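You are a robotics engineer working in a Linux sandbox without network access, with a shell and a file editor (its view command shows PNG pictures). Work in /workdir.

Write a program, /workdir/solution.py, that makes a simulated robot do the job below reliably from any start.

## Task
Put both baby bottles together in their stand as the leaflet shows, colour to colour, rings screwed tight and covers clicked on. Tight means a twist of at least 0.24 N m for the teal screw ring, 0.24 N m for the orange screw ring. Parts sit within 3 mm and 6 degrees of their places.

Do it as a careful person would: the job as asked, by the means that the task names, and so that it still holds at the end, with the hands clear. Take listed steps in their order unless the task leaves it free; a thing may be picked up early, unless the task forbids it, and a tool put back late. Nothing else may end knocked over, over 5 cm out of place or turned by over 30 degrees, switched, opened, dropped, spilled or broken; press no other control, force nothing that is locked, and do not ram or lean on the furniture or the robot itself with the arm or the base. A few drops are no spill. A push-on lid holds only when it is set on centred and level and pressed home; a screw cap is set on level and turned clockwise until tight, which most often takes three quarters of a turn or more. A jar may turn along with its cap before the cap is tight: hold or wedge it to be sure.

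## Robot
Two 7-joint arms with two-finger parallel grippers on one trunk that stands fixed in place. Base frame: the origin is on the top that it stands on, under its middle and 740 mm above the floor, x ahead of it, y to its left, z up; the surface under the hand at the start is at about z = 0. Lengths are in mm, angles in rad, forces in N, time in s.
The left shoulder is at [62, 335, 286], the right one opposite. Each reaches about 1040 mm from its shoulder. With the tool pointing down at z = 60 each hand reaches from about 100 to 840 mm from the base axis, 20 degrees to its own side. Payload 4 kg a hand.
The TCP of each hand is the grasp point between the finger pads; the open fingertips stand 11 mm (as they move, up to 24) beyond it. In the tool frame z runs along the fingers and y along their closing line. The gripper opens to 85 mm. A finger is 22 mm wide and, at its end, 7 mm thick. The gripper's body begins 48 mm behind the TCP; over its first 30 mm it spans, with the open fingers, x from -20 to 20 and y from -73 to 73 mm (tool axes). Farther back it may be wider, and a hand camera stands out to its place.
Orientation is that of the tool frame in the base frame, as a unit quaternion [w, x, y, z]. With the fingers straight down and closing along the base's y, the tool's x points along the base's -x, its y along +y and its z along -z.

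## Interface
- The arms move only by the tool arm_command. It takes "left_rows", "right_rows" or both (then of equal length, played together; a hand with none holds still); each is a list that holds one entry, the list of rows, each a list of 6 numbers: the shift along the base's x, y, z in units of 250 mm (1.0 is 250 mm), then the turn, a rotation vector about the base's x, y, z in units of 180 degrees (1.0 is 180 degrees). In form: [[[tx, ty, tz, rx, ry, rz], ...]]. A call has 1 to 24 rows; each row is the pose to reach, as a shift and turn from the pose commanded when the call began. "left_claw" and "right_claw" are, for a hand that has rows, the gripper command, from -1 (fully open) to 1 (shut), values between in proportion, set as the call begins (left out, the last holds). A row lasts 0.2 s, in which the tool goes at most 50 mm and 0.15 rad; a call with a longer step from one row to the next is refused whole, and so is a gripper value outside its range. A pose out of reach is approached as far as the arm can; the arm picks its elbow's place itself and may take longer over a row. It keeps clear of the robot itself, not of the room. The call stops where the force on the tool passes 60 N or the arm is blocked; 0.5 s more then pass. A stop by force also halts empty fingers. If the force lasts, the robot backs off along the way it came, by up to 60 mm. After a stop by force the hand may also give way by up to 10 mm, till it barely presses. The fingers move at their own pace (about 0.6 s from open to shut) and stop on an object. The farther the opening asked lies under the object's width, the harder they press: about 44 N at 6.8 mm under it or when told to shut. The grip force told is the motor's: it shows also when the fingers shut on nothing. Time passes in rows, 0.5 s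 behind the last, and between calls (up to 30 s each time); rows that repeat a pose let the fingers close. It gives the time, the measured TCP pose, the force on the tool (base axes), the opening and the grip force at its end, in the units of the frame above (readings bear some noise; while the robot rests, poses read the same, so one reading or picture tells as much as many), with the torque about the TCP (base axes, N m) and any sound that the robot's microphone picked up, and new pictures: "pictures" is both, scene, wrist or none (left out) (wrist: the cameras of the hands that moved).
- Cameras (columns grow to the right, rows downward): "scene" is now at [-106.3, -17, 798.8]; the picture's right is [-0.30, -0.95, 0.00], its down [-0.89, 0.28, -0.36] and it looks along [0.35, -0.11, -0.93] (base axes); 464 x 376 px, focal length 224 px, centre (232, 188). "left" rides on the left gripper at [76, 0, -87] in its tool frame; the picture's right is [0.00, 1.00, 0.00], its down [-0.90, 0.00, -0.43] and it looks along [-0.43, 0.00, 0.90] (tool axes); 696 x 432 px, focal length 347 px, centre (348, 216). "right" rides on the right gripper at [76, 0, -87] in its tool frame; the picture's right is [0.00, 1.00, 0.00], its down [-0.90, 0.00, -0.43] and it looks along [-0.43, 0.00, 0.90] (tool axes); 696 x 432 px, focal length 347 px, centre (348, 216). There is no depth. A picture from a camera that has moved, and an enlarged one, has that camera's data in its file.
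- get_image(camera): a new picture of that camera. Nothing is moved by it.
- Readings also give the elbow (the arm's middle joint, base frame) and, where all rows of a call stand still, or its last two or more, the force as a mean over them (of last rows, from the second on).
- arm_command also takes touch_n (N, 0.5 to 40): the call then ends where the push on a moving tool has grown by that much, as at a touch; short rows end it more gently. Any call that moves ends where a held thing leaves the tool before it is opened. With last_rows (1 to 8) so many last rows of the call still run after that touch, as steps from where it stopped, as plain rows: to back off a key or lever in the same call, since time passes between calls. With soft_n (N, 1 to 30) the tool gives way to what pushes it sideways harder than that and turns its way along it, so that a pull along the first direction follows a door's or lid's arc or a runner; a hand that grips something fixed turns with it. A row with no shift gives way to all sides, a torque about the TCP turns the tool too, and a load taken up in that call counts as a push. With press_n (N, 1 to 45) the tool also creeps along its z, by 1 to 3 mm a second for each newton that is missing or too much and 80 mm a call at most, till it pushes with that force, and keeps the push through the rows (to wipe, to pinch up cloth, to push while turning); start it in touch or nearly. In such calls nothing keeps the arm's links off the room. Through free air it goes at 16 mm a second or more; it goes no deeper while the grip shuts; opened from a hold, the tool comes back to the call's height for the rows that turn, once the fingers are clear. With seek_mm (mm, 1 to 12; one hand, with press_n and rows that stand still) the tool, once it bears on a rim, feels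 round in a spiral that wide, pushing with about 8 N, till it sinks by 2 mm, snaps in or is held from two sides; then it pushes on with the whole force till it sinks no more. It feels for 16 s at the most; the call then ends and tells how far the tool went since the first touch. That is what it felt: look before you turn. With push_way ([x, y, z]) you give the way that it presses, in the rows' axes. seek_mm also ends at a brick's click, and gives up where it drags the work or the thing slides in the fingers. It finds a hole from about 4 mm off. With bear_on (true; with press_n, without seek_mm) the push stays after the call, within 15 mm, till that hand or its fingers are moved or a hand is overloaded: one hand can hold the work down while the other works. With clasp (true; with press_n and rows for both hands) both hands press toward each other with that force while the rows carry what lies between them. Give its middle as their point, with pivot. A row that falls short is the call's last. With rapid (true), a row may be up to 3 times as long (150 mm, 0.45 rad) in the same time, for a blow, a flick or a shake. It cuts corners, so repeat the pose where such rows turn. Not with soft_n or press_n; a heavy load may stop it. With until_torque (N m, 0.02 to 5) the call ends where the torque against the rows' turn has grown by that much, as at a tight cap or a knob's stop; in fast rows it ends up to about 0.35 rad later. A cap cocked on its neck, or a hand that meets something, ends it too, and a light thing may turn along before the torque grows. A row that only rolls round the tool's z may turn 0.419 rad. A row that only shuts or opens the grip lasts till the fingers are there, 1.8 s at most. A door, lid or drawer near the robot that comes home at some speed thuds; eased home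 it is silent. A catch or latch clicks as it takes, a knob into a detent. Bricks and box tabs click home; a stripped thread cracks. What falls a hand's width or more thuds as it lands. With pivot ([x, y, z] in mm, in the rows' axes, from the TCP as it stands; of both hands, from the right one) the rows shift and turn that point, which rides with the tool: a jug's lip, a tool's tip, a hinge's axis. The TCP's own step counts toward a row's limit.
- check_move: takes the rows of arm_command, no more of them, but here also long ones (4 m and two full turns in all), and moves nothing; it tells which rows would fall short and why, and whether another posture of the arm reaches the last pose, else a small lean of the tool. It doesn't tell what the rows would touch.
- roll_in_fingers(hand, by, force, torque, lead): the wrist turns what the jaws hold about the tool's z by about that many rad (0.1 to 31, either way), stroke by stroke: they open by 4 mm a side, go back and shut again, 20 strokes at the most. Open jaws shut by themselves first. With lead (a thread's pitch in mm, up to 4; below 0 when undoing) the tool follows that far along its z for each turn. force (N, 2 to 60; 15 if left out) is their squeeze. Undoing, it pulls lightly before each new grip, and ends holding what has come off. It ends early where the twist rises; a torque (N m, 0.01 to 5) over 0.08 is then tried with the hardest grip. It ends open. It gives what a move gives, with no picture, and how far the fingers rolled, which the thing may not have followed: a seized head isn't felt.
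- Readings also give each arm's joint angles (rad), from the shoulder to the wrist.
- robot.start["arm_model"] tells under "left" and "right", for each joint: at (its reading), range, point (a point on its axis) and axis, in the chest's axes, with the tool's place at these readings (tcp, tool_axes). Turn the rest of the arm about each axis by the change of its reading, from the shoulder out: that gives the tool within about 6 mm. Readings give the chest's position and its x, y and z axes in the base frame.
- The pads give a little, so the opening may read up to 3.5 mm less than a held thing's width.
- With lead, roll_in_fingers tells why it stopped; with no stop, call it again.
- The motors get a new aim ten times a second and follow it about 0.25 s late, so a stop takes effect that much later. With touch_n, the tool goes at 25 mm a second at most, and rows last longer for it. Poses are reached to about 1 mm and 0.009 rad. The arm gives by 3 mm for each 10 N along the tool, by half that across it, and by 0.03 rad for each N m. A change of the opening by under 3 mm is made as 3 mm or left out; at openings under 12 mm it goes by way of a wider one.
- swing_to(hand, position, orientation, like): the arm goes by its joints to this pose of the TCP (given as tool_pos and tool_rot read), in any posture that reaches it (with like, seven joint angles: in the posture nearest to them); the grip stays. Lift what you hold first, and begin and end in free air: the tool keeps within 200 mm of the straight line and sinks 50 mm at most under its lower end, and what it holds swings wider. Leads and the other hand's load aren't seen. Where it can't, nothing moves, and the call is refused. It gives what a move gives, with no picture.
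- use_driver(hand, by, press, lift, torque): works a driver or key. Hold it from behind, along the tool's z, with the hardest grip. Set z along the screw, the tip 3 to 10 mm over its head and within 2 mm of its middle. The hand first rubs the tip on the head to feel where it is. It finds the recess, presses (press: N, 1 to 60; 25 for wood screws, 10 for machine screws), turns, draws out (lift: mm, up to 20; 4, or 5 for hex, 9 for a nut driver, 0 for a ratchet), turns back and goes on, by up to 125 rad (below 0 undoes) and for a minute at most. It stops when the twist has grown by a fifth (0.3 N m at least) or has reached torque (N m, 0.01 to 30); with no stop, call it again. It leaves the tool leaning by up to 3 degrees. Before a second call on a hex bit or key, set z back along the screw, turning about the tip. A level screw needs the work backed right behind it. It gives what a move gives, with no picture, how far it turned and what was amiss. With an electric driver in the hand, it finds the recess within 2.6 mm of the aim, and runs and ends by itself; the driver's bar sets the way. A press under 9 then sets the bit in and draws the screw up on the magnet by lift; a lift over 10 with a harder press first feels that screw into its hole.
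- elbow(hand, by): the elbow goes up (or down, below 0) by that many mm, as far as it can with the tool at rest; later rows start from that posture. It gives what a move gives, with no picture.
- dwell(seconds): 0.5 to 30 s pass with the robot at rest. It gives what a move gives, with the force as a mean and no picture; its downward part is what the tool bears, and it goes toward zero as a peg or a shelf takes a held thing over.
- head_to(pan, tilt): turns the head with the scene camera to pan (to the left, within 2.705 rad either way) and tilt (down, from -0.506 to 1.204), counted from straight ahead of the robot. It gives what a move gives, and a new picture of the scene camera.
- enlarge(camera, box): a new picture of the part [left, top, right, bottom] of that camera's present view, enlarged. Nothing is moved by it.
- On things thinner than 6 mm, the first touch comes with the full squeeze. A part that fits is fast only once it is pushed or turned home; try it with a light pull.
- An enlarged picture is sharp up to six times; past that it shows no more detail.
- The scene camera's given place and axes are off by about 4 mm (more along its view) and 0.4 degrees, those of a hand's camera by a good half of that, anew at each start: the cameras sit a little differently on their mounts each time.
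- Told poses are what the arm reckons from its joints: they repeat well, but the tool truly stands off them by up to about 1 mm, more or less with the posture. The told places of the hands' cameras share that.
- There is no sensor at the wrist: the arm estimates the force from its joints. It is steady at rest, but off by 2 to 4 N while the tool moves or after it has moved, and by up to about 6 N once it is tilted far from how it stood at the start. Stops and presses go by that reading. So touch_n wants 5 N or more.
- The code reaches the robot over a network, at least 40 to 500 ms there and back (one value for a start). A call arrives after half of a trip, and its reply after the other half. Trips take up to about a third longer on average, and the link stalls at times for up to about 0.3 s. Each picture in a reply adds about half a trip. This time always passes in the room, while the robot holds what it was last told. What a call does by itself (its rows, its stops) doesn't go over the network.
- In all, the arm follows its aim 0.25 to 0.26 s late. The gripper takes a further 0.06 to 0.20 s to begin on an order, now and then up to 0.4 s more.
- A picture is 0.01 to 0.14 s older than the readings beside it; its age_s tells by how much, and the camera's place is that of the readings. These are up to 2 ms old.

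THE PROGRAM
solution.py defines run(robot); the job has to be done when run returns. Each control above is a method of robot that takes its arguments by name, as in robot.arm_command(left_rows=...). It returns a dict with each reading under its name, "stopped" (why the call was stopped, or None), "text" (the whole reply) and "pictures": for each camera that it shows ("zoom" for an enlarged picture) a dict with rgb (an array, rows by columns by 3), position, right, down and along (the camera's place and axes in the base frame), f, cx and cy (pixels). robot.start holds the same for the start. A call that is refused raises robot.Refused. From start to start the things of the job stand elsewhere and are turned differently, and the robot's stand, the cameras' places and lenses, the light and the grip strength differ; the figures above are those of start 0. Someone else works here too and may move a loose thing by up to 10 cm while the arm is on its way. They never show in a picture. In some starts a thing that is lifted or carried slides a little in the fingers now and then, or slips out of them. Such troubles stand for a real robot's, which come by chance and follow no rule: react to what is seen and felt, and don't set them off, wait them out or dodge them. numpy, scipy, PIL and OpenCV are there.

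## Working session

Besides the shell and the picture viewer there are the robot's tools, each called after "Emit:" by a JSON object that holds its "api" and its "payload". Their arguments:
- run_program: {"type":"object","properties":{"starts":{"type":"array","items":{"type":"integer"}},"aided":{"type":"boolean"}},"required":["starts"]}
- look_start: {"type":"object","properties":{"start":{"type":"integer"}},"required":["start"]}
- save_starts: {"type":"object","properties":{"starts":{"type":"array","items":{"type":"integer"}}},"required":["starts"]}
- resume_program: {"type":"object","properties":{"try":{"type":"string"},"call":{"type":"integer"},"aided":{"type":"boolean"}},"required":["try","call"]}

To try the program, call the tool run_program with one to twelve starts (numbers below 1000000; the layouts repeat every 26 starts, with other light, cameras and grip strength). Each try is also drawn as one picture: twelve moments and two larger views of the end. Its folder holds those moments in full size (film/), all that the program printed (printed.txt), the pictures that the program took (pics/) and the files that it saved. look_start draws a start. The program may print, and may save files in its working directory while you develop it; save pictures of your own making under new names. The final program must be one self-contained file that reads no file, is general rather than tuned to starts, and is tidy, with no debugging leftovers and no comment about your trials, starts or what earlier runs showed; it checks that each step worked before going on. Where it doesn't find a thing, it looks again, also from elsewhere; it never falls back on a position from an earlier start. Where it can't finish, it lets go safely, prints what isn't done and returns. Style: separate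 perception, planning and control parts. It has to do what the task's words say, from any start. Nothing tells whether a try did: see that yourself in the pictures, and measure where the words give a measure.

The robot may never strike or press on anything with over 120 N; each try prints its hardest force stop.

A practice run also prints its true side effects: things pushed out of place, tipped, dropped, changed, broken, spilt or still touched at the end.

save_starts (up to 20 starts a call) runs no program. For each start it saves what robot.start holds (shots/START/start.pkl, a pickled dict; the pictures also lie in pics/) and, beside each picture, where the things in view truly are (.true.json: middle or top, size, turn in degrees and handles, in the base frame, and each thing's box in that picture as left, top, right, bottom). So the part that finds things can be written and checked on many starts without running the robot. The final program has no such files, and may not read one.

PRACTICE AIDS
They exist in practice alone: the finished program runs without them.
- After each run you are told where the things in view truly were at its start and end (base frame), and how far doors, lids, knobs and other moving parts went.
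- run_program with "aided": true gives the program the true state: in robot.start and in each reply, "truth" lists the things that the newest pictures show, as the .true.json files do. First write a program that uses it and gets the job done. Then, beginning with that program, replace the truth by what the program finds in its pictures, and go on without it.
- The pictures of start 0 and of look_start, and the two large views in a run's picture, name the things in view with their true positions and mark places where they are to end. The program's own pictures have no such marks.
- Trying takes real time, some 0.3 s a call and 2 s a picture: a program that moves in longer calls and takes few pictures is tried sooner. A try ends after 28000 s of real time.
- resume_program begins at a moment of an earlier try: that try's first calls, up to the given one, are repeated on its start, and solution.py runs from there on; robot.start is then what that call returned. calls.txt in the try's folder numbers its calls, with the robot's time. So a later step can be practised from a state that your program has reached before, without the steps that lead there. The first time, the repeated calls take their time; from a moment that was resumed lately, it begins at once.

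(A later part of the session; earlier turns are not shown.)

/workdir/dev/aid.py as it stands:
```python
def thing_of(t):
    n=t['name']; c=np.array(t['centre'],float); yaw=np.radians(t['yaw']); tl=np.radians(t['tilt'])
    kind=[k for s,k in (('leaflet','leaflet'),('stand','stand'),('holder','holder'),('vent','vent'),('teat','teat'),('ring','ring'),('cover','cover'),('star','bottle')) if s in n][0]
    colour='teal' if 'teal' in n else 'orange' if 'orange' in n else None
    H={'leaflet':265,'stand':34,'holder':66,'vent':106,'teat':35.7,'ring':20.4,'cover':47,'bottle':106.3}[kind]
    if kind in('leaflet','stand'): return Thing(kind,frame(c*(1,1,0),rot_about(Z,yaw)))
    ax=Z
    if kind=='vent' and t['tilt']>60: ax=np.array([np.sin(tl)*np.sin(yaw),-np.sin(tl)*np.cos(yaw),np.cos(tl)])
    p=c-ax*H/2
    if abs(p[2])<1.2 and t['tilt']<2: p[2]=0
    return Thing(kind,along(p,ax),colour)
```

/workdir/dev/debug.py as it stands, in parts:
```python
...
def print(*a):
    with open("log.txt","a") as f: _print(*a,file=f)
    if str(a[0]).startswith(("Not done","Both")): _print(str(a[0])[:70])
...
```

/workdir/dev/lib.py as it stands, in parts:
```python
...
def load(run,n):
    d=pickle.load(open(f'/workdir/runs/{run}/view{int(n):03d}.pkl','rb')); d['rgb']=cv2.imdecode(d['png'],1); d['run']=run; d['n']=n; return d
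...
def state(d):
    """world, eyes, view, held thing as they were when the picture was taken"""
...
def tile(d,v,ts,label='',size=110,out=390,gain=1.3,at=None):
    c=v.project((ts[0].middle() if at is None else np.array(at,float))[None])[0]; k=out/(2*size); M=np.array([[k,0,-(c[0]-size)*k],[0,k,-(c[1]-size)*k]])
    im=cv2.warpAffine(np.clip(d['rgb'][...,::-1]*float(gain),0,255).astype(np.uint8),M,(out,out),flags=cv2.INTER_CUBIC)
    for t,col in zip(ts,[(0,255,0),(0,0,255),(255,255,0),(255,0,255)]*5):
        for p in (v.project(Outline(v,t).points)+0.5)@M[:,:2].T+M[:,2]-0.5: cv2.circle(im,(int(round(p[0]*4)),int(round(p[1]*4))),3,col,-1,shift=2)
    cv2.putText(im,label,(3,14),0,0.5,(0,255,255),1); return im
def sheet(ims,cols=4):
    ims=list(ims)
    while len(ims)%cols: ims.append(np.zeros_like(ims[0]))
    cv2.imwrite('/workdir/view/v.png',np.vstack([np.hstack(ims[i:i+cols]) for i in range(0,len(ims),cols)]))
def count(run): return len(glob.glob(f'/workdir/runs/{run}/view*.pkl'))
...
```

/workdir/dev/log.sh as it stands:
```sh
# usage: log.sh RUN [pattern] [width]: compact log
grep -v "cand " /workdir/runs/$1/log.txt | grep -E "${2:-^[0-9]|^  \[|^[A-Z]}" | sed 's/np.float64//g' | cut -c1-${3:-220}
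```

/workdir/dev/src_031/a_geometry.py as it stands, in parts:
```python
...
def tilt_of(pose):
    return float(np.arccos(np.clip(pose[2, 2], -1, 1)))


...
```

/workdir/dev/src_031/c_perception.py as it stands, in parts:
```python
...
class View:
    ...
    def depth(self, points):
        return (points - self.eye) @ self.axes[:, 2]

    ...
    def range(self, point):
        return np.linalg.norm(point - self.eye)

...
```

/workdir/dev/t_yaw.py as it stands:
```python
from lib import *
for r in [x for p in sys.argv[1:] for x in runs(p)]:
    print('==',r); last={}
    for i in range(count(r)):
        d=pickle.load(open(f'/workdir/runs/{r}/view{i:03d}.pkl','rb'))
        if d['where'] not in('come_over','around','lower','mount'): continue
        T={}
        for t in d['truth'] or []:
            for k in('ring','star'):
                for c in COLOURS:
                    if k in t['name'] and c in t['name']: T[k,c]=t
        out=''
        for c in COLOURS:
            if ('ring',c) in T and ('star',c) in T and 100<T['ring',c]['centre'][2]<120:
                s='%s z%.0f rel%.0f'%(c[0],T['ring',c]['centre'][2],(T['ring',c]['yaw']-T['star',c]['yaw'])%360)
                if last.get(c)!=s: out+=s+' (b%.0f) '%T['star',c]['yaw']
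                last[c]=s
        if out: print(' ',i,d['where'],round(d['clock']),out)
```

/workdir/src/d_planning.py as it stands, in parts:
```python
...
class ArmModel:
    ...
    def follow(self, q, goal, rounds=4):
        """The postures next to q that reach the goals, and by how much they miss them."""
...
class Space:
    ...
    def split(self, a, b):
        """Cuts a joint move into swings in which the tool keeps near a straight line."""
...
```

```bash
cd /workdir/dev; cat > follow.py <<'E'
# follow.py RUN kind [colour] [t0] [t1]: truth vs belief of a kind, when they change
from lib import *
run,kind=sys.argv[1:3]; col=sys.argv[3] if len(sys.argv)>3 and sys.argv[3]!='-' else None
t0=float(sys.argv[4]) if len(sys.argv)>4 else 0; t1=float(sys.argv[5]) if len(sys.argv)>5 else 1e9
key={'bottle':'star'}.get(kind,kind); H={'vent':106,'teat':35.7,'ring':20.4,'cover':47,'bottle':106.3,'stand':34}[kind]; last=None
for i in range(count(run)):
    d=pickle.load(open(f'/workdir/runs/{run}/view{i:03d}.pkl','rb'))
    if not t0<=d['clock']<=t1: continue
    T=[t for t in d['truth'] or [] if key in t['name'] and (not col or col in t['name']) and (col or t['centre'][2]<60 or d.get('load'))]
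    B=[(p,'') for k,c,w,p in d['things'] if k==kind and (not col or c==col) and (col or not w)]
    if d.get('load') and d['load'][0]==kind: B.append((d['tool']@d['hold'],'H w%.0f'%d['width']))
    f=lambda v:'(%.0f,%.0f,%.0f)'%tuple(v)
    s=' '.join(f(t['centre'])+'t%.0f'%t['tilt'] for t in T)+' | '+' '.join(f(p[:3,3]+p[:3,2]*H/2)+'t%.0f'%np.degrees(tilt_of(p))+h for p,h in B)
    if s!=last: print(i,'%.0f'%d['clock'],d['where'][:8],d.get('side','')[:1],s)
    last=s
E
python3 follow.py 032_start113 ring orange 750 1300 | head -40; python3 follow.py 032_start114 ring orange 730 1150
```

```text
79 760 look_at r (523,49,10)t180 | 
80 767 take r (523,49,10)t180 | (523,50,10)t0
81 769 take r (523,49,10)t180 | (525,46,10)t0
82 778 take r (524,49,119)t180 | (525,46,120)t0H w53
83 782 mount r (604,-18,244)t180 | (603,-21,245)t0H w53
84 784 lower r (604,-18,172)t180 | (603,-22,173)t0H w53
85 790 lower r (604,-18,140)t180 | (603,-21,140)t0H w53
86 795 lower r (604,-18,174)t180 | (603,-21,174)t0H w53
87 801 lower r (604,-17,139)t180 | (603,-21,139)t0H w53
88 815 put_down r (327,-91,121)t180 | (329,-90,122)t0H w53
89 826 put_down r (326,-91,10)t180 | (331,-90,10)t0
90 832 take r (326,-91,10)t180 | (329,-93,10)t0
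91 834 take r (326,-91,10)t180 | (330,-92,10)t0
92 845 take r (324,-89,120)t180 | (326,-87,120)t0H w52
93 850 mount r (600,-19,244)t180 | (604,-20,244)t0H w52
94 853 lower r (599,-19,175)t180 | (603,-20,174)t0H w52
95 857 lower r (599,-18,141)t180 | (604,-18,141)t0H w52
96 864 lower r (599,-18,175)t179 | (604,-18,174)t0H w52
97 867 lower r (600,-19,141)t179 | (604,-19,140)t0H w52
98 879 put_down r (387,3,123)t180 | (390,-0,122)t0H w52
99 889 put_down r (388,3,10)t180 | (390,-0,10)t0
100 894 take r (388,3,10)t180 | (390,1,10)t0
101 896 take r (388,3,10)t180 | (391,2,10)t0
102 907 take r (388,4,120)t180 | (391,1,120)t0H w52
103 912 mount r (605,-14,244)t180 | (603,-18,244)t0H w52
104 914 lower r (604,-16,174)t179 | (602,-18,174)t0H w52
105 919 lower r (602,-15,141)t179 | (600,-19,140)t0H w52
106 927 lower r (603,-16,175)t172 | (602,-18,174)t0H w52
107 932 put_down r (390,2,122)t172 | (390,-0,122)t0H w52
109 939 put_down r (389,2,122)t172 | (390,-0,122)t0H w52
110 952 look_at r (389,2,10)t180 | 
111 957 take r (389,2,10)t180 | (391,1,10)t0
112 959 take r (389,2,10)t180 | (392,0,10)t0
113 970 take r (390,4,119)t180 | (392,0,120)t0H w52
114 974 mount r (603,-15,243)t180 | (602,-19,244)t0H w52
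115 977 lower r (603,-15,174)t179 | (601,-19,175)t0H w52
116 981 lower r (604,-16,140)t180 | (602,-18,141)t0H w52
117 989 lower r (603,-16,174)t179 | (601,-19,174)t0H w52
118 994 lower r (604,-15,140)t179 | (602,-18,140)t0H w52
119 1004 put_down r (388,3,121)t179 | (389,-0,122)t0H w52
79 735 take r (779,-208,119)t0 | (777,-208,120)t0H w53
80 748 look_at r (755,-200,10)t180 | 
81 768 take r (755,-200,10)t180 | (753,-199,10)t180
83 781 take r (755,-201,120)t180 | (752,-199,121)t180H w53
84 788 put_down r (403,-13,100)t100 | (404,-14,102)t100H w53
85 798 put_down r (344,64,10)t180 | (361,29,25)t100
86 808 take r (344,64,10)t180 | (348,53,25)t100
87 816 take r (344,64,10)t180 | (343,64,10)t180
88 818 take r (344,64,10)t180 | (343,63,10)t180
89 828 take r (343,64,120)t180 | (342,64,120)t180H w52
90 836 put_down r (421,-24,102)t101 | (421,-24,102)t100H w52
91 847 put_down r (375,59,10)t180 | (390,30,25)t100
92 858 take r (375,59,10)t180 | (379,51,25)t100
93 869 take r (375,59,10)t180 | (374,58,10)t180
95 880 take r (375,59,120)t180 | (374,58,121)t180H w53
96 888 put_down r (374,16,102)t100 | (374,16,103)t100H w53
97 898 put_down r (314,78,10)t180 | (331,58,25)t100
98 908 take r (314,78,10)t180 | (320,72,25)t100
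99 920 take r (314,78,10)t180 | (313,77,10)t180
100 922 take r (314,78,10)t180 | (313,78,10)t180
101 934 take r (315,78,120)t180 | (314,77,120)t180H w53
102 942 put_down r (434,-104,102)t100 | (434,-104,103)t100H w53
103 952 put_down r (356,-39,10)t180 | (391,-60,25)t100
104 964 take r (356,-39,10)t180 | (364,-45,25)t100
105 973 take r (356,-39,10)t180 | (355,-39,10)t180
107 983 take r (356,-39,120)t180 | (355,-40,121)t180H w53
108 991 put_down r (391,6,102)t101 | (391,6,103)t100H w53
109 1001 put_down r (335,82,10)t180 | (361,59,25)t100
110 1010 take r (335,82,10)t180 | (341,74,25)t100
111 1016 take r (335,82,10)t180 | (332,89,25)t100
112 1018 take r (335,82,10)t180 | (330,90,25)t100
113 1029 take r (335,82,10)t180 | (334,81,10)t180
114 1032 take r (335,82,10)t180 | (334,82,10)t180
115 1040 take r (335,82,120)t180 | (335,82,120)t180H w52
116 1056 put_down r (377,-33,102)t106 | (376,-30,103)t100H w52
117 1066 put_down r (360,32,25)t104 | (360,29,25)t100
118 1084 take r (360,32,25)t104 | (361,28,25)t100
119 1086 take r (360,32,25)t104 | (359,31,25)t100
120 1096 take r (360,33,135)t104 | (359,32,136)t101H w52
121 1104 mount r (681,-126,193)t3 | (681,-126,193)t0H w52
122 1107 lower r (681,-57,176)t4 | (680,-58,174)t0H w52
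123 1112 lower r (680,-57,143)t3 | (680,-58,140)t0H w52
124 1121 mount r (681,-58,116)t0 | (680,-58,116)t0
```

```bash
cd /workdir
sh dev/log.sh 032_start120 "^[0-9]|twist|step|stroke" 150 | sed -n '/\[7[0-9][0-9]\]/,$p' | head -64
```

```text
  [711]    step [ 0.     0.    -0.065] [ 0.  -0.1  0.3] 0.02 52.8 52.8
  [716]    step [ 0.     0.    -0.127] [ 0.1 -0.2  0.2] -0.05 52.8 52.8
  [721]    step [-0.001  0.003 -0.181] [ 0.1 -0.1  0.2] -0.03 52.8 52.8
  [726]    step [-0.002  0.001 -0.244] [ 0.2 -0.1  0.1] 0.01 52.8 52.8
  [737] twist 0.0 -0.19 [-0.12 -0.45  0.2 ] [0.03 0.2  0.05] 33.5 34.0 52.8 52.8
  [750]    step [ 0.003  0.001 -0.061] [ 0.3 -0.4 -0.5] -0.02 52.8 52.5
  [755]    step [ 0.001  0.002 -0.118] [ 0.3 -0.4 -0.5] -0.01 52.8 52.5
  [760]    step [ 0.001  0.002 -0.179] [ 0.4 -0.4 -0.6] 0.03 52.8 52.5
  [766]    step [ 0.001  0.002 -0.235] [ 0.4 -0.2 -0.7] -0.03 52.8 52.5
  [776] twist 0.01 -0.19 [-0.08 -0.43  0.23] [0.01 0.15 0.13] 34.0 34.0 52.8 52.5
  [789]    step [ 0.001  0.002 -0.056] [ 0.2 -0.1  0. ] -0.05 52.8 52.8
  [794]    step [ 0.001  0.002 -0.116] [ 0.3 -0.1 -0.1] -0.03 52.8 52.8
  [800]    step [ 0.001  0.002 -0.176] [ 0.3 -0.1 -0.1] -0.03 52.8 52.8
  [805]    step [ 0.001  0.002 -0.234] [ 0.4  0.1 -0.2] -0.02 52.8 52.8
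  [815] twist -0.01 -0.19 [-0.15 -0.29  0.21] [0.06 0.14 0.14] 33.8 33.7 52.8 52.8
  [828]    step [ 0.002 -0.001 -0.061] [0.1 0.1 0.5] -0.03 52.8 52.8
  [833]    step [ 0.001  0.002 -0.12 ] [0.3 0.1 0.4] 0.01 52.8 52.8
  [839]    step [ 0.001  0.002 -0.179] [0.1 0.9 0.2] 0.0 52.8 52.8
  [844]    step [-0.002  0.001 -0.237] [0.1 1.2 0.1] 0.02 52.8 52.8
  [855] twist 0.02 -0.19 [-0.24 -0.36  0.18] [0.06 0.19 0.04] 34.5 33.2 52.8 52.8
  [867]    step [ 0.    -0.004 -0.059] [ 0.2 -0.1  0.1] -0.17 52.8 52.5
  [872]    step [ 0.    -0.004 -0.116] [ 0.2 -0.1  0.1] -0.2 52.8 52.5
  [878]    step [-0.002 -0.004 -0.179] [ 0.2 -0.2  0. ] -0.17 52.8 52.5
  [883]    step [-0.002 -0.004 -0.243] [ 0.3 -0.2 -0.1] -0.2 52.8 52.5
  [894] twist -0.19 -0.19 [ 0.02 -0.36  0.37] [ 0.12 -0.04 -0.01] 33.8 33.5 52.8 52.5
  [907]    step [-0.002  0.005 -0.063] [ 0.4 -0.1  0.2] -0.21 52.8 52.8
  [912]    step [-0.002  0.005 -0.118] [ 0.4 -0.2  0.1] -0.24 52.8 52.8
  [917]    step [-0.004  0.006 -0.178] [0.4 0.  0. ] -0.22 52.8 52.8
  [922]    step [-0.004  0.006 -0.24 ] [0.4 0.1 0. ] -0.21 52.8 52.8
  [933] twist -0.23 -0.19 [-0.02 -0.39  0.44] [0.33 0.13 0.06] 33.8 33.8 52.8 52.8
963 s: the teal ring took only -0.23 N m
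  [1002] stroke [[0.0, 133.1], [0.9, 134.0], [1.7, 133.5], [2.6, 132.9], [3.5, 131.5], [4.3, 131.4], [5.2, 130.7]] 130.1
  [1034] stroke [[5.2, 130.7], [6.1, 127.1], [6.9, 125.6], [7.8, 125.4], [8.7, 125.1], [9.5, 124.7], [10.4, 124.3]] 130.1
  [1056] stroke [[6.1, 127.1], [6.9, 125.6], [7.8, 125.4], [8.7, 125.1], [9.5, 124.7], [10.4, 124.3], [11.3, 125.7]] 130.1
  [1132] twist 0.37 -0.33 [-0.11 -0.33 -0.11] [ 0.4  -0.06  0.76] 33.6 33.6 53.1 52.8
  [1157] twist 0.48 -0.33 [ 0.09 -0.72  0.03] [0.37 0.38 0.26] 34.0 33.3 53.1 52.8
1157 s: the teal ring took a twist of 0.48 N m
1183 s: the ring of the teal bottle is in place
  [1270] stroke [[0.0, 135.7], [0.9, 136.3], [1.7, 135.4], [2.6, 134.5], [3.5, 132.3], [4.3, 128.9], [5.2, 127.6]] 130.1
  [1292] stroke [[0.9, 136.3], [1.7, 135.4], [2.6, 134.5], [3.5, 132.3], [4.3, 128.9], [5.2, 127.6], [6.1, 128.5]] 130.1
  [1358]    step [ 0.003 -0.003 -0.06 ] [-0.3  0.2  0.4] 0.01 50.5 52.8
  [1364]    step [ 0.002 -0.001 -0.12 ] [-0.3  0.2  0.3] 0.01 50.2 52.8
  [1369]    step [ 0.002 -0.001 -0.184] [-0.3  0.2  0.3] -0.03 50.2 52.8
  [1374]    step [ 0.002 -0.001 -0.239] [-0.3  0.2  0.2] -0.1 50.2 52.8
  [1385] twist -0.05 -0.16 [ 0.07 -0.46  0.2 ] [-0.03  0.18  0.07] 33.1 34.0 50.2 52.8
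  [1398]    step [-0.001  0.002 -0.056] [-0.1  0.2  0.3] -0.09 50.2 52.1
  [1403]    step [-0.001  0.002 -0.118] [-0.1  0.1  0.2] -0.1 50.2 52.1
  [1408]    step [-0.001  0.002 -0.181] [-0.1  0.1  0.1] -0.08 50.2 52.1
  [1413]    step [-0.001  0.001 -0.235] [-0.1  0.1  0.1] -0.09 50.2 52.1
  [1424] twist -0.06 -0.16 [ 0.01 -0.53  0.26] [ 0.21 -0.01  0.05] 34.2 33.8 50.2 52.1
  [1436]    step [-0.    -0.    -0.061] [0.1 0.2 0.2] -0.09 50.2 52.8
  [1441]    step [-0.   -0.   -0.12] [0.  0.2 0.1] -0.1 50.2 52.8
  [1446]    step [-0.001  0.002 -0.184] [0.  0.2 0. ] -0.09 50.2 52.8
  [1451]    step [-0.   -0.   -0.24] [0.  0.2 0. ] -0.06 50.2 52.8
  [1462] twist -0.08 -0.16 [ 0.01 -0.51  0.24] [ 0.09 -0.03  0.12] 33.5 33.8 50.2 52.8
  [1475]    step [-0.002 -0.001 -0.065] [0.2 0.3 0.1] 0.02 50.2 52.8
  [1480]    step [-0.002 -0.001 -0.122] [0.1 0.3 0.1] 0.04 50.2 52.8
  [1485]    step [-0.002 -0.001 -0.179] [0.1 0.3 0. ] 0.03 50.2 52.8
  [1490]    step [-0.002 -0.001 -0.242] [ 0.1  0.3 -0.1] 0.06 50.2 52.8
  [1501] twist 0.05 -0.16 [ 0.02 -0.48  0.08] [0.19 0.05 0.08] 33.6 33.1 50.2 52.8
  [1512]    step [-0.    -0.    -0.063] [0.1 0.3 0.1] -0.01 50.2 52.5
  [1517]    step [-0.001  0.002 -0.12 ] [0.1 0.3 0. ] 0.02 50.2 52.5
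  [1523]    step [-0.001  0.002 -0.181] [0.1 0.3 0. ] -0.02 50.2 52.5
  [1528]    step [-0.002 -0.001 -0.239] [ 0.1  0.3 -0.1] -0.03 50.2 52.5
```

```bash
cd /workdir; sh dev/log.sh 032_start119 "^[0-9]|twist|step|stroke|take off" 170 | tail -32
```

```text
  [429] take off teat True True
  [440] take off teat True True
  [452] take off teat True True
454 s: the teat has not reached its place yet
  [467] take off teat True True
  [480] take off teat True True
  [492] take off teat True True
  [504] take off teat True True
  [514] take off teat True True
  [526] take off teat True True
528 s: the teat has not reached its place yet
  [541] take off teat True True
  [552] take off teat True True
  [563] take off teat True True
  [574] take off teat True True
623 s: the teat of the teal bottle is in place
679 s: the teat of the orange bottle is in place
  [777] stroke [[0.0, 135.7], [0.9, 136.5], [1.7, 135.7], [2.6, 135.3], [3.5, 134.3], [4.3, 133.6], [5.2, 133.1]] 130.1
  [812] stroke [[5.2, 133.1], [6.1, 134.0], [6.9, 133.6], [7.8, 132.6], [8.7, 129.9], [9.5, 128.9], [10.4, 129.0]] 130.1
812 s: no room to turn the ring
  [860] stroke [[0.0, 135.7], [0.9, 136.5], [1.7, 136.3], [2.6, 136.4], [3.5, 136.3], [4.3, 136.2], [5.2, 136.1]] 130.1
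876 s: the fingers missed the ring
  [922] stroke [[0.0, 135.7], [0.9, 136.2], [1.7, 136.4], [2.6, 136.2], [3.5, 136.0], [4.3, 136.0], [5.2, 136.1]] 130.1
  [957] stroke [[5.2, 136.1], [6.1, 136.0], [6.9, 135.9], [7.8, 135.9], [8.7, 136.0], [9.5, 135.8], [10.4, 135.8]] 130.1
957 s: no room to turn the ring
  [1005] stroke [[0.0, 135.7], [0.9, 136.6], [1.7, 136.7], [2.6, 136.6], [3.5, 136.4], [4.3, 136.3], [5.2, 136.5]] 130.1
1020 s: the fingers missed the ring
  [1066] stroke [[0.0, 135.7], [0.9, 136.0], [1.7, 136.0], [2.6, 136.1], [3.5, 136.3], [4.3, 136.1], [5.2, 136.0]] 130.1
  [1102] stroke [[5.2, 136.0], [6.1, 136.5], [6.9, 136.4], [7.8, 136.2], [8.7, 135.9], [9.5, 136.0], [10.4, 135.9]] 130.1
1102 s: no room to turn the ring
  [1151] stroke [[0.0, 135.7], [0.9, 136.4], [1.7, 136.6], [2.6, 136.5], [3.5, 136.3], [4.3, 136.2], [5.2, 136.1]] 130.1
1165 s: the fingers missed the ring
```

```bash
cd /workdir; grep -h -E "stroke" runs/032_start120/log.txt | cut -c1-170; python3 dev/t_yaw.py 032_start120 032_start119; echo; grep -h "stroke" runs/031_*/log.txt runs/032_start1{13,14,17,21,22,27}/log.txt | python3 -c "
import sys,re
seq=[]
for l in sys.stdin:
    r=eval(l[l.index('[['):l.rindex(']]')+2])
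    if r[0][0]==0 and (not seq or len(seq[-1])>=6 and seq[-1].get(0.0) is not None and (max(seq[-1])>=max(a for a,_ in r))): seq.append({})
    seq[-1].update(dict(r))
for s in seq: print(' '.join('%.1f'%(s[a]-130) for a in sorted(s)))
"
```

```text
  [621] stroke [[0.0, 135.7], [0.9, 136.1], [1.7, 135.0], [2.6, 133.9], [3.5, 131.2], [4.3, 128.3], [5.2, 127.5]] 130.1
  [644] stroke [[0.9, 136.1], [1.7, 135.0], [2.6, 133.9], [3.5, 131.2], [4.3, 128.3], [5.2, 127.5], [6.1, 128.8]] 130.1
  [1002] stroke [[0.0, 133.1], [0.9, 134.0], [1.7, 133.5], [2.6, 132.9], [3.5, 131.5], [4.3, 131.4], [5.2, 130.7]] 130.1
  [1034] stroke [[5.2, 130.7], [6.1, 127.1], [6.9, 125.6], [7.8, 125.4], [8.7, 125.1], [9.5, 124.7], [10.4, 124.3]] 130.1
  [1056] stroke [[6.1, 127.1], [6.9, 125.6], [7.8, 125.4], [8.7, 125.1], [9.5, 124.7], [10.4, 124.3], [11.3, 125.7]] 130.1
  [1270] stroke [[0.0, 135.7], [0.9, 136.3], [1.7, 135.4], [2.6, 134.5], [3.5, 132.3], [4.3, 128.9], [5.2, 127.6]] 130.1
  [1292] stroke [[0.9, 136.3], [1.7, 135.4], [2.6, 134.5], [3.5, 132.3], [4.3, 128.9], [5.2, 127.6], [6.1, 128.5]] 130.1
  [1647] stroke [[0.0, 133.1], [0.9, 133.3], [1.7, 132.7], [2.6, 131.2], [3.5, 125.6], [4.3, 125.3], [5.2, 125.7]] 130.1
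== 032_start120
  76 mount 583 t z116 rel99 (b-43) 
  78 around 665 t z112 rel119 (b-51) 
  79 around 683 t z112 rel118 (b-50) 
  80 come_over 972 t z111 rel37 (b-50) 
  81 around 1074 t z111 rel296 (b127) 
  82 around 1093 t z111 rel295 (b127) 
  86 mount 1206 t z111 rel296 (b127) 
  89 mount 1224 o z116 rel248 (b121) 
  91 around 1317 o z112 rel264 (b119) 
  93 come_over 1614 o z111 rel182 (b121) 
  94 around 1667 o z111 rel95 (b-79) 
  95 around 1683 o z111 rel94 (b-78) 
  104 mount 1866 t z111 rel297 (b127) 
  127 mount 2053 o z111 rel95 (b-80) 
== 032_start119
  96 mount 737 t z116 rel17 (b-43) 
  98 come_over 821 t z111 rel213 (b-113) 

5.7 6.2 5.7 5.2 4.3 3.7 3.2 3.2 2.4 1.1 0.2 -1.0 -1.2 -1.0
5.7 6.4 5.6 5.1 4.2 5.1 4.2 3.3 2.4 3.1 -0.3 -1.2 -1.0 -0.9
5.7 7.0 6.6 6.1 5.4 4.4 3.9 5.0 4.4 3.8 1.1 -0.5 -0.9 -1.0 -1.1
5.7 6.6 6.1 5.7 4.8 4.1 3.8 4.3 3.7 3.2 0.5 -0.6 -0.8 0.0
5.7 6.5 5.9 5.1 3.5 2.8 2.1 1.5 0.5 0.1 -0.3 -1.4 -1.6 -1.6
5.7 7.2 6.4 5.7 3.2 2.7 2.2 1.6 1.0 0.3 -0.7 -1.3 -1.2 -1.2
3.1 2.8 2.1 1.7 -0.7 -1.0 -1.0
5.7 6.5 6.0 5.3 3.2 2.6 2.2 2.2 1.1 0.5 0.2 -1.1 -1.2 -1.0
5.7 6.3 5.6 5.1 3.6 2.8 2.4 1.8 0.8 0.5 -0.3 -1.0 -1.5 -1.3
5.7 6.7 6.2 5.5 4.7 4.2 3.7 4.3 3.5 2.8 -0.1 -0.8 -1.0 -0.8
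5.7 6.6 5.9 5.4 4.4 3.8 3.4 3.2 2.7 1.9 -0.3 -1.2 -1.0 -1.2
5.7 6.7 6.0 5.4 2.4 1.7 0.8 0.7 -0.2 -0.8 -1.2 -2.2 -2.2 -2.4
5.7 7.0 6.2 5.7 3.0 1.9 1.2 0.5 -0.3 -0.8 -1.8 -2.3 -2.3
5.7 6.6 6.0 5.3 3.9 3.4 2.6 2.7 1.8 0.9 0.2 -1.1 -1.2 -0.2
5.7 6.8 6.2 5.9 4.0 3.4 2.6 2.9 2.2 1.5 0.4 -0.6 -0.7 -0.1
5.7 6.4 6.0 5.2 4.2 3.4 2.9 3.3 2.4 1.3 0.8 -0.4 -0.4 0.0
5.7 7.4 7.0 6.4 4.4 3.0 2.3 2.7 1.9 0.7 -0.5 -1.1 -0.9
5.7 5.9 5.3 4.8 4.0 3.1 2.8 3.1 2.7 2.1 0.4 -0.6 -0.8 -0.6
5.7 6.7 6.1 5.4 5.0 4.1 3.5 4.8 4.1 3.5 1.7 0.7 0.4 0.3
5.7 6.9 6.0 5.5 4.3 3.5 2.7 2.1 1.5 0.7 0.2 -0.8 -0.7 -0.5
5.7 6.2 5.7 5.2 3.1 2.5 1.8 1.9 1.0 0.4 -0.4 -1.3 -1.3 -1.1
5.7 6.7 6.2 5.9 3.7 2.4 1.6 1.5 0.7 -0.2 -0.5 -1.4 -1.7 -1.7
5.7 6.3 5.6 5.1 3.9 3.3 2.5 2.5 1.7 0.8 -0.8 -2.4 -2.4 -2.3
5.7 6.7 6.0 5.5 4.6 3.8 2.5 3.0 2.0 1.2 -0.8 -1.9 -2.1 -2.5 -2.0
5.7 6.4 6.0 5.2 3.6 2.5 2.1 1.6 1.0 0.1 -0.2 -1.1 -1.3 -1.1
5.7 6.6 6.2 5.6 4.3 3.5 2.5 2.6 1.7 1.1 -0.5 -1.7 -1.7 -1.0
5.7 7.2 6.5 6.0 5.2 4.5 3.7 4.3 3.5 2.8 -0.5 -1.5 -1.5 -1.4
5.7 6.4 5.9 5.5 4.4 3.6 2.6 2.9 2.1 0.9 0.4 -0.7 -0.7 -0.9
5.7 6.6 6.0 5.4 3.1 2.5 2.0 1.7 0.9 0.1 -0.3 -1.5 -1.6 -1.1
5.7 6.9 7.0 6.9 6.5 6.2 5.3 2.1 -2.4 -7.0 -7.1 -8.2 -8.6 -16.8 -17.9 -18.2 -18.2
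```

```bash
cd /workdir/dev; grep -h "   step" ../runs/032_*/log.txt | wc -l; python3 follow.py 032_start119 teat - 370 600 | cut -c1-150 | head -24; for a in "118 bottle orange 115 300" "123 bottle orange 125 450" "121 cover orange 1050 1300" "126 teat - 420 470"; do set -- $a; echo "== $a"; python3 follow.py 032_start$1 $2 $3 $4 $5 | cut -c1-120 | head -16; done
```

```text
70
41 381 look_at r (102,116,22)t15 (302,-263,18)t0 | (302,-262,18)t0
42 390 take r (102,116,22)t15 (302,-263,18)t0 | (302,-262,18)t0 (107,114,18)t0
43 392 take r (102,116,22)t15 (302,-263,18)t0 | (302,-262,18)t0 (107,116,18)t0
47 416 take r (102,116,22)t15 (302,-263,18)t0 | (302,-262,18)t0 (107,115,18)t0
48 426 take r (102,116,22)t15 (302,-263,18)t0 | (302,-262,18)t0 (107,116,18)t0
49 429 take r (102,116,22)t15 (302,-263,18)t0 | (302,-262,18)t0 (107,115,18)t0
50 438 take r (102,116,22)t15 (302,-263,18)t0 | (302,-262,18)t0 (106,115,18)t0
51 440 take r (102,116,22)t15 (302,-263,18)t0 | (302,-262,18)t0 (107,115,18)t0
54 465 take r (102,116,22)t15 (302,-263,18)t0 | (302,-262,18)t0 (106,115,18)t0
57 480 take r (102,116,22)t15 (302,-263,18)t0 | (302,-262,18)t0 (107,115,18)t0
58 490 take r (102,116,22)t15 (302,-263,18)t0 | (302,-262,18)t0 (106,115,18)t0
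59 492 take r (102,116,22)t15 (302,-263,18)t0 | (302,-262,18)t0 (107,115,18)t0
60 502 take r (102,116,22)t15 (302,-263,18)t0 | (302,-262,18)t0 (106,115,18)t0
72 571 take r (102,116,22)t15 (302,-263,18)t0 | (302,-262,18)t0 (106,116,18)t0
76 598 take r (103,118,130)t15 (302,-263,18)t0 | (302,-262,18)t0 (106,116,128)t0H w25
== 118 bottle orange 115 300
18 127 look_at r (554,-112,43)t119 | 
21 154 take l (554,-112,43)t119 | (537,-90,27)t90
22 158 take l (546,-110,40)t115 | (557,-79,27)t90
23 171 take l (548,-110,41)t115 | (553,-79,27)t90
24 173 take l (557,-98,40)t115 | (552,-79,27)t90
25 180 take l (557,-97,40)t115 | (560,-72,27)t90
26 182 take l (565,-91,40)t115 | (562,-71,27)t90
27 189 take l (565,-89,40)t114 | (581,-69,27)t90
28 191 take l (574,-75,39)t113 | (582,-67,27)t90
29 198 take l (574,-76,39)t113 | (597,-56,27)t90
30 200 take l (586,-64,38)t112 | (596,-56,27)t90
31 216 take r (586,-63,38)t112 | (586,-63,27)t90
32 222 look_at r (586,-63,38)t112 | 
33 236 take r (586,-63,38)t112 | (585,-61,27)t90
35 245 look_at r (586,-63,38)t112 | 
36 257 take r (586,-63,38)t112 | (666,-39,27)t90
== 123 bottle orange 125 450
18 135 look_at l (551,89,167)t0 | 
19 147 take l (476,50,39)t114 | (518,3,27)t90
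20 152 look_at l (476,50,39)t114 | 
21 160 take l (476,50,39)t114 | (471,54,27)t90
22 165 look_at l (476,50,39)t114 | 
23 171 take l (476,50,39)t114 | (475,46,27)t90
24 176 look_at l (476,50,39)t114 | 
25 191 take l (476,50,39)t114 | (477,46,27)t90
26 212 take r (476,50,39)t114 | (519,143,27)t90
27 214 take r (476,50,39)t114 | (519,165,27)t90
28 224 take r (476,50,39)t114 | (522,170,142)t90H w35
29 236 look_at l (476,50,39)t114 | 
30 248 take l (476,50,39)t114 | (508,71,27)t90
31 263 take r (476,50,39)t114 | (531,119,27)t90
32 276 look_at l (476,50,39)t114 | 
33 284 take l (476,50,39)t114 | (479,45,27)t90
== 121 cover orange 1050 1300
92 1050 take r (688,53,134)t0 | (686,53,134)t0H w51
93 1062 look_at r (739,110,26)t111 | 
94 1075 take r (739,110,26)t111 | (746,115,23)t0
95 1081 take r (739,110,26)t111 | (746,114,24)t0
98 1094 take r (739,110,26)t111 | (746,112,24)t0
99 1100 take r (739,110,26)t111 | (745,111,24)t0
101 1122 take r (740,123,26)t111 | (744,110,24)t0
102 1137 look_at l (740,123,26)t111 | (744,133,24)t0
103 1152 take r (740,123,26)t111 | (744,122,24)t0
104 1172 take l (740,123,26)t111 | (745,132,24)t0
105 1174 take l (740,123,26)t111 | (742,119,24)t0
106 1182 take l (740,123,26)t111 | (741,119,24)t0
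107 1190 take l (740,123,26)t111 | (742,120,24)t0
109 1203 take l (743,120,137)t113 | (742,120,133)t0H w51
110 1214 look_at l (298,-244,27)t90 | 
113 1238 take l (298,-244,27)t90 | (296,-242,24)t0
== 126 teat - 420 470
52 422 take r (524,15,134)t0 (952,-37,128)t1 | (951,-37,128)t0H w26
53 439 look_at r (897,-4,11)t113 | 
54 443 look_at r (897,-4,11)t113 | (897,-5,12)t113
```

```bash
cd /workdir/dev; cat > crops.py <<'E'
# crops.py run:view:key[:colour] ... : crop round the true thing
from lib import *
ims=[]
for a in sys.argv[1:]:
    r,n,key,*col=a.split(':'); r=r if '_' in r else '032_start'+r; d=load(r,n); w,e,v,h=state(d)
    T=[t for t in d['truth'] if key in t['name'] and (not col or col[0] in t['name'])]
    T=sorted(T,key=lambda t:(-t['tilt'],t['centre'][2]))[0]; c=np.array(T['centre'])
    size=v.f*({'star':85,'vent':80}.get(key,50))/v.depth(c[None])[0]
    ims.append(tile(d,v,[],f"{r[-3:]}:{n} t{T['tilt']:.0f} z{c[2]:.0f}",size=size,out=300,at=c))
sheet(ims,5)
E
python3 crops.py 118:18:star:orange 118:22:star:orange 118:31:star:orange 123:21:star:orange 123:23:star:orange 121:93:cover:orange 121:94:cover:orange 121:95:cover:orange 121:113:cover:orange 119:43:teat 113:79:ring:orange 113:80:ring:orange 113:81:ring:orange 113:82:ring:orange 113:90:ring:orange 114:80:ring:orange 114:81:ring:orange 114:86:ring:orange 114:118:ring:orange 126:54:teat
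```

```text
(no output)
```

View /workdir/view/v.png

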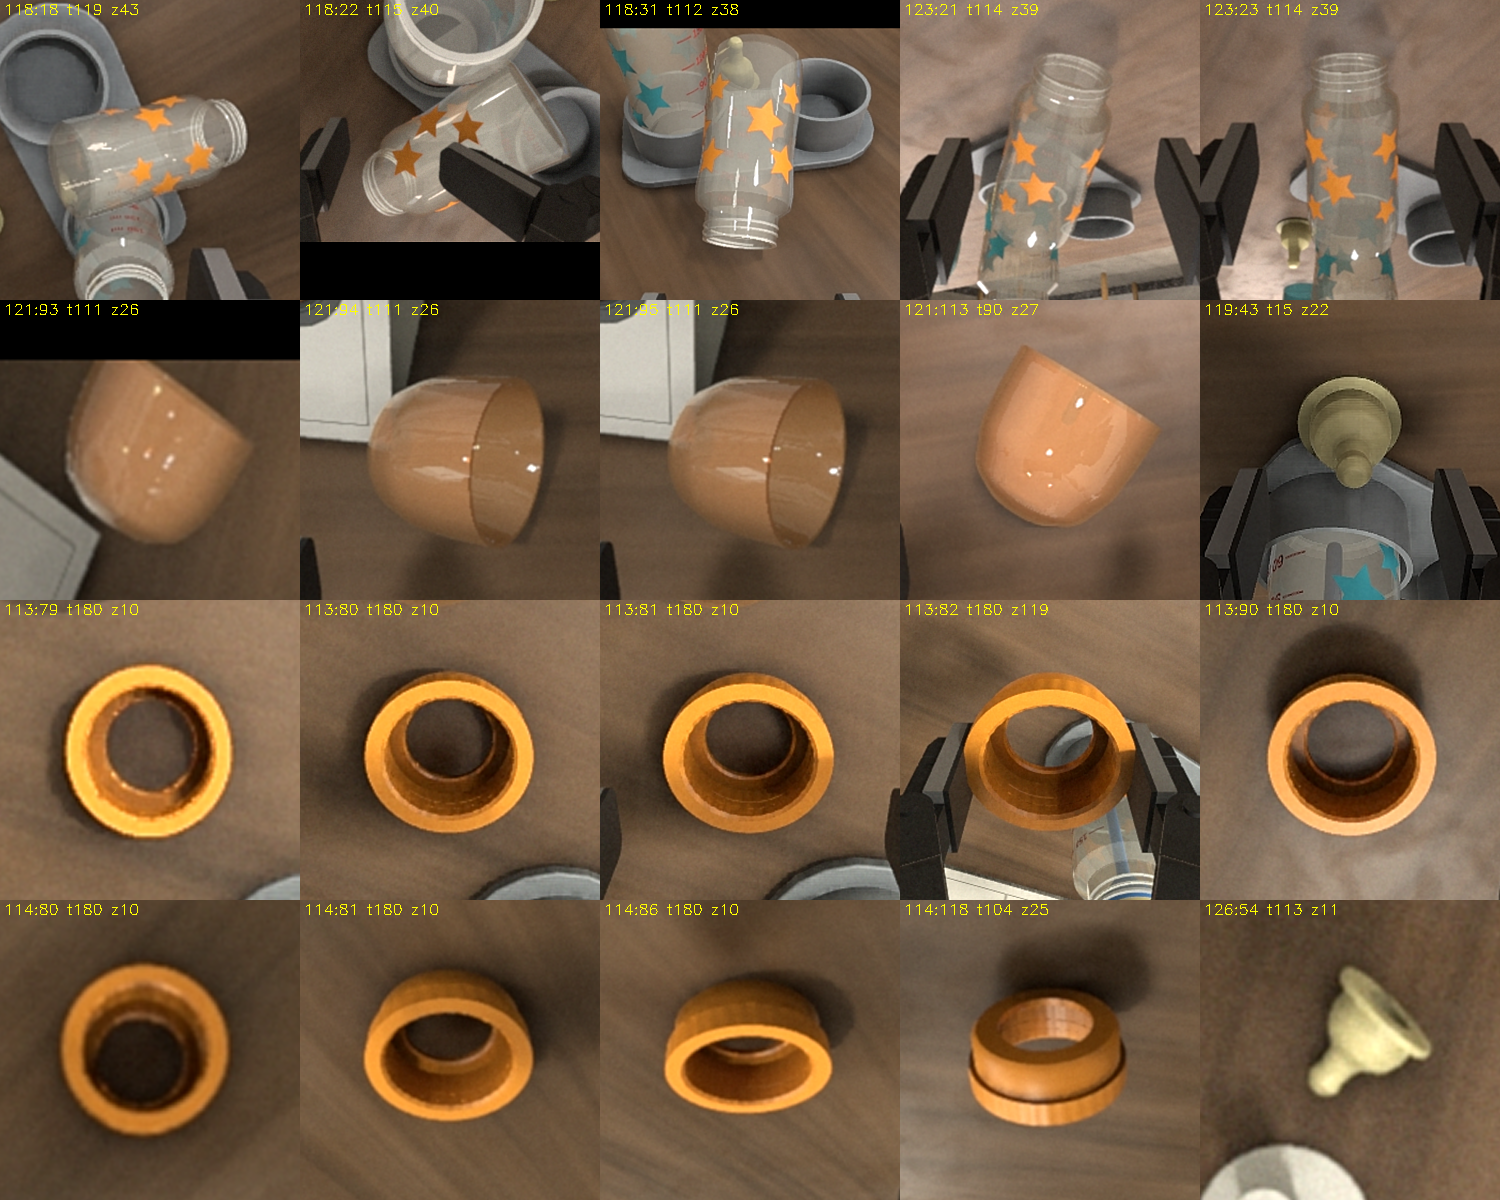

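```bash
cd /workdir
grep -n "fit(\|locate(\|scan(\|\.free(" src/*.py | cut -c1-170; cd dev; for a in "122 ring orange 640 1000" "127 ring orange 1135 1420" "128 ring teal 600 720" "117 ring orange 560 700"; do set -- $a; echo "== $a"; python3 follow.py 032_start$1 $2 $3 $4 $5 | cut -c1-120 | head -9; done
```

```text
src/c_perception.py:184:def scan(view, thing, free, shifts):
src/c_perception.py:196:def fit(view, thing, free, slack, pivot=None):
src/c_perception.py:219:def locate(view, thing, free, poses, reach, slack, pivot=None):
src/c_perception.py:227:        rough = [match for pose in poses for match in scan(view, replace(thing, pose=pose), free, shifts)]
src/c_perception.py:230:    return max((fit(view, replace(thing, pose=pose), free, slack, pivot) for pose in poses), key=Match.worth,
src/c_perception.py:242:    red, free = np.log((view.rgb[..., 0] + 1) / (view.rgb[..., 1] + 1)), view.free()
src/c_perception.py:287:        self.open = (ranges < 2.3 * min(view.f, view.eye[2])) & in_sight(view, view.free(known), pixels)
src/c_perception.py:332:    return locate(view, replace(thing, pose=poses[0]), free, poses, max(20, 0.3 * np.ptp(np.concatenate(SHAPES[thing.kind]), axis=0).max()), ON_TA
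src/c_perception.py:340:            free = view.free(known, spot)
src/c_perception.py:384:        matches = [locate(view, thing, self.free(view, thing), [thing.pose], 12, UPRIGHT) for view in views]
src/c_perception.py:400:            table.pose = fit(view, table, view.free([leaflet]), (30, 30, 0.1, 0.001, 0.001, 0.03)).pose
src/c_perception.py:413:        return view.free(others, thing.middle()) & (1 - view.covered(alike, 3))
src/c_perception.py:415:    def refit(self, view, thing):
src/c_perception.py:419:        free, slack = self.free(view, thing), LEVEL if thing.well else ON_TABLE
src/c_perception.py:420:        match = fit(view, thing, free, slack)
src/c_perception.py:422:            other = locate(view, thing, free, [thing.pose], 12 if thing.well else 20, slack)
src/c_perception.py:437:            match = self.refit(view, thing)
src/c_perception.py:457:                match = locate(view, part, self.free(view, part), poses, 5, LEVEL)
src/c_perception.py:480:        base = self.refit(view, stand)
src/c_perception.py:483:        tops = {colour: self.refit(view, world.mounted(colour)[-1]) for colour in COLOURS if world.mounted(colour)}
src/c_perception.py:506:        held, free = replace(part, pose=squeeze @ part.pose), self.free(view, part)
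src/c_perception.py:507:        still = fit(view, held, free, (2, 1, 0.02, 0.001, 0.001, 0.001), tool)
src/c_perception.py:508:        slid = locate(view, held, free, [held.pose], 12, (5, 1, 5, 0.001, 0.001, 0.001), tool)
src/c_perception.py:519:        free = self.free(view, part)
src/c_perception.py:520:        right = fit(view, part, free, LEVEL)
src/c_perception.py:524:        other = locate(view, part, free, [moved(part.pose, rise * Z) for rise in (-5, 0, 7)], 8, ANY_WAY)
== 122 ring orange 640 1000
75 641 take r (777,-65,120)t0 | (777,-64,120)t0H w53
76 651 look_at r (576,-117,138)t26 | 
77 658 take r (576,-117,138)t26 | (579,-164,10)t0
78 663 look_at r (576,-117,138)t26 | 
79 678 take l (576,-117,138)t26 | (626,-76,25)t100
80 690 look_at r (576,-117,138)t26 | 
81 698 take r (576,-117,138)t26 | (605,-151,10)t180
82 702 look_at r (576,-117,138)t26 | 
83 716 take r (576,-117,138)t26 | (618,-97,10)t180
== 127 ring orange 1135 1420
92 1137 take l (469,-203,120)t1 | (468,-202,121)t1H w52
93 1158 look_at r (478,-152,10)t180 | 
94 1174 take l (478,-152,10)t180 | (477,-151,10)t0
95 1176 take l (478,-152,10)t180 | (476,-147,10)t0
96 1186 take l (476,-152,120)t180 | (473,-149,120)t0H w52
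97 1189 mount l (288,-151,244)t180 | (284,-147,244)t0H w52
98 1192 lower l (288,-151,174)t180 | (285,-147,174)t0H w52
99 1196 lower l (288,-151,141)t180 | (284,-147,142)t0H w52
100 1204 lower l (286,-149,174)t167 | (284,-146,174)t0H w52
== 128 ring teal 600 720
79 605 take r (589,-38,120)t0 | (589,-38,120)t0H w53
80 620 look_at r (699,-95,10)t180 | 
81 624 take r (699,-95,10)t180 | (704,-97,10)t0
82 626 take r (699,-95,10)t180 | (702,-98,10)t0
83 636 take r (701,-95,121)t180 | (702,-99,121)t0H w52
84 639 mount r (508,127,244)t180 | (510,125,244)t0H w52
85 641 lower r (508,127,181)t180 | (511,124,174)t0H w52
86 646 lower r (509,126,138)t180 | (511,125,140)t0H w52
87 652 lower r (508,126,173)t180 | (511,124,174)t0H w52
== 117 ring orange 560 700
69 571 look_at l (559,212,10)t180 | 
70 578 take l (559,212,10)t180 | (560,212,10)t0
71 580 take l (559,212,10)t180 | (563,209,10)t0
72 588 take l (561,213,121)t180 | (563,208,120)t0H w53
73 592 mount l (642,198,244)t180 | (643,193,244)t0H w53
74 594 lower l (641,199,174)t180 | (642,194,174)t0H w53
75 596 lower l (641,199,141)t180 | (641,194,140)t0H w53
76 601 lower l (642,199,174)t179 | (642,194,173)t0H w53
77 606 lower l (642,200,141)t179 | (642,194,140)t0H w53
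```

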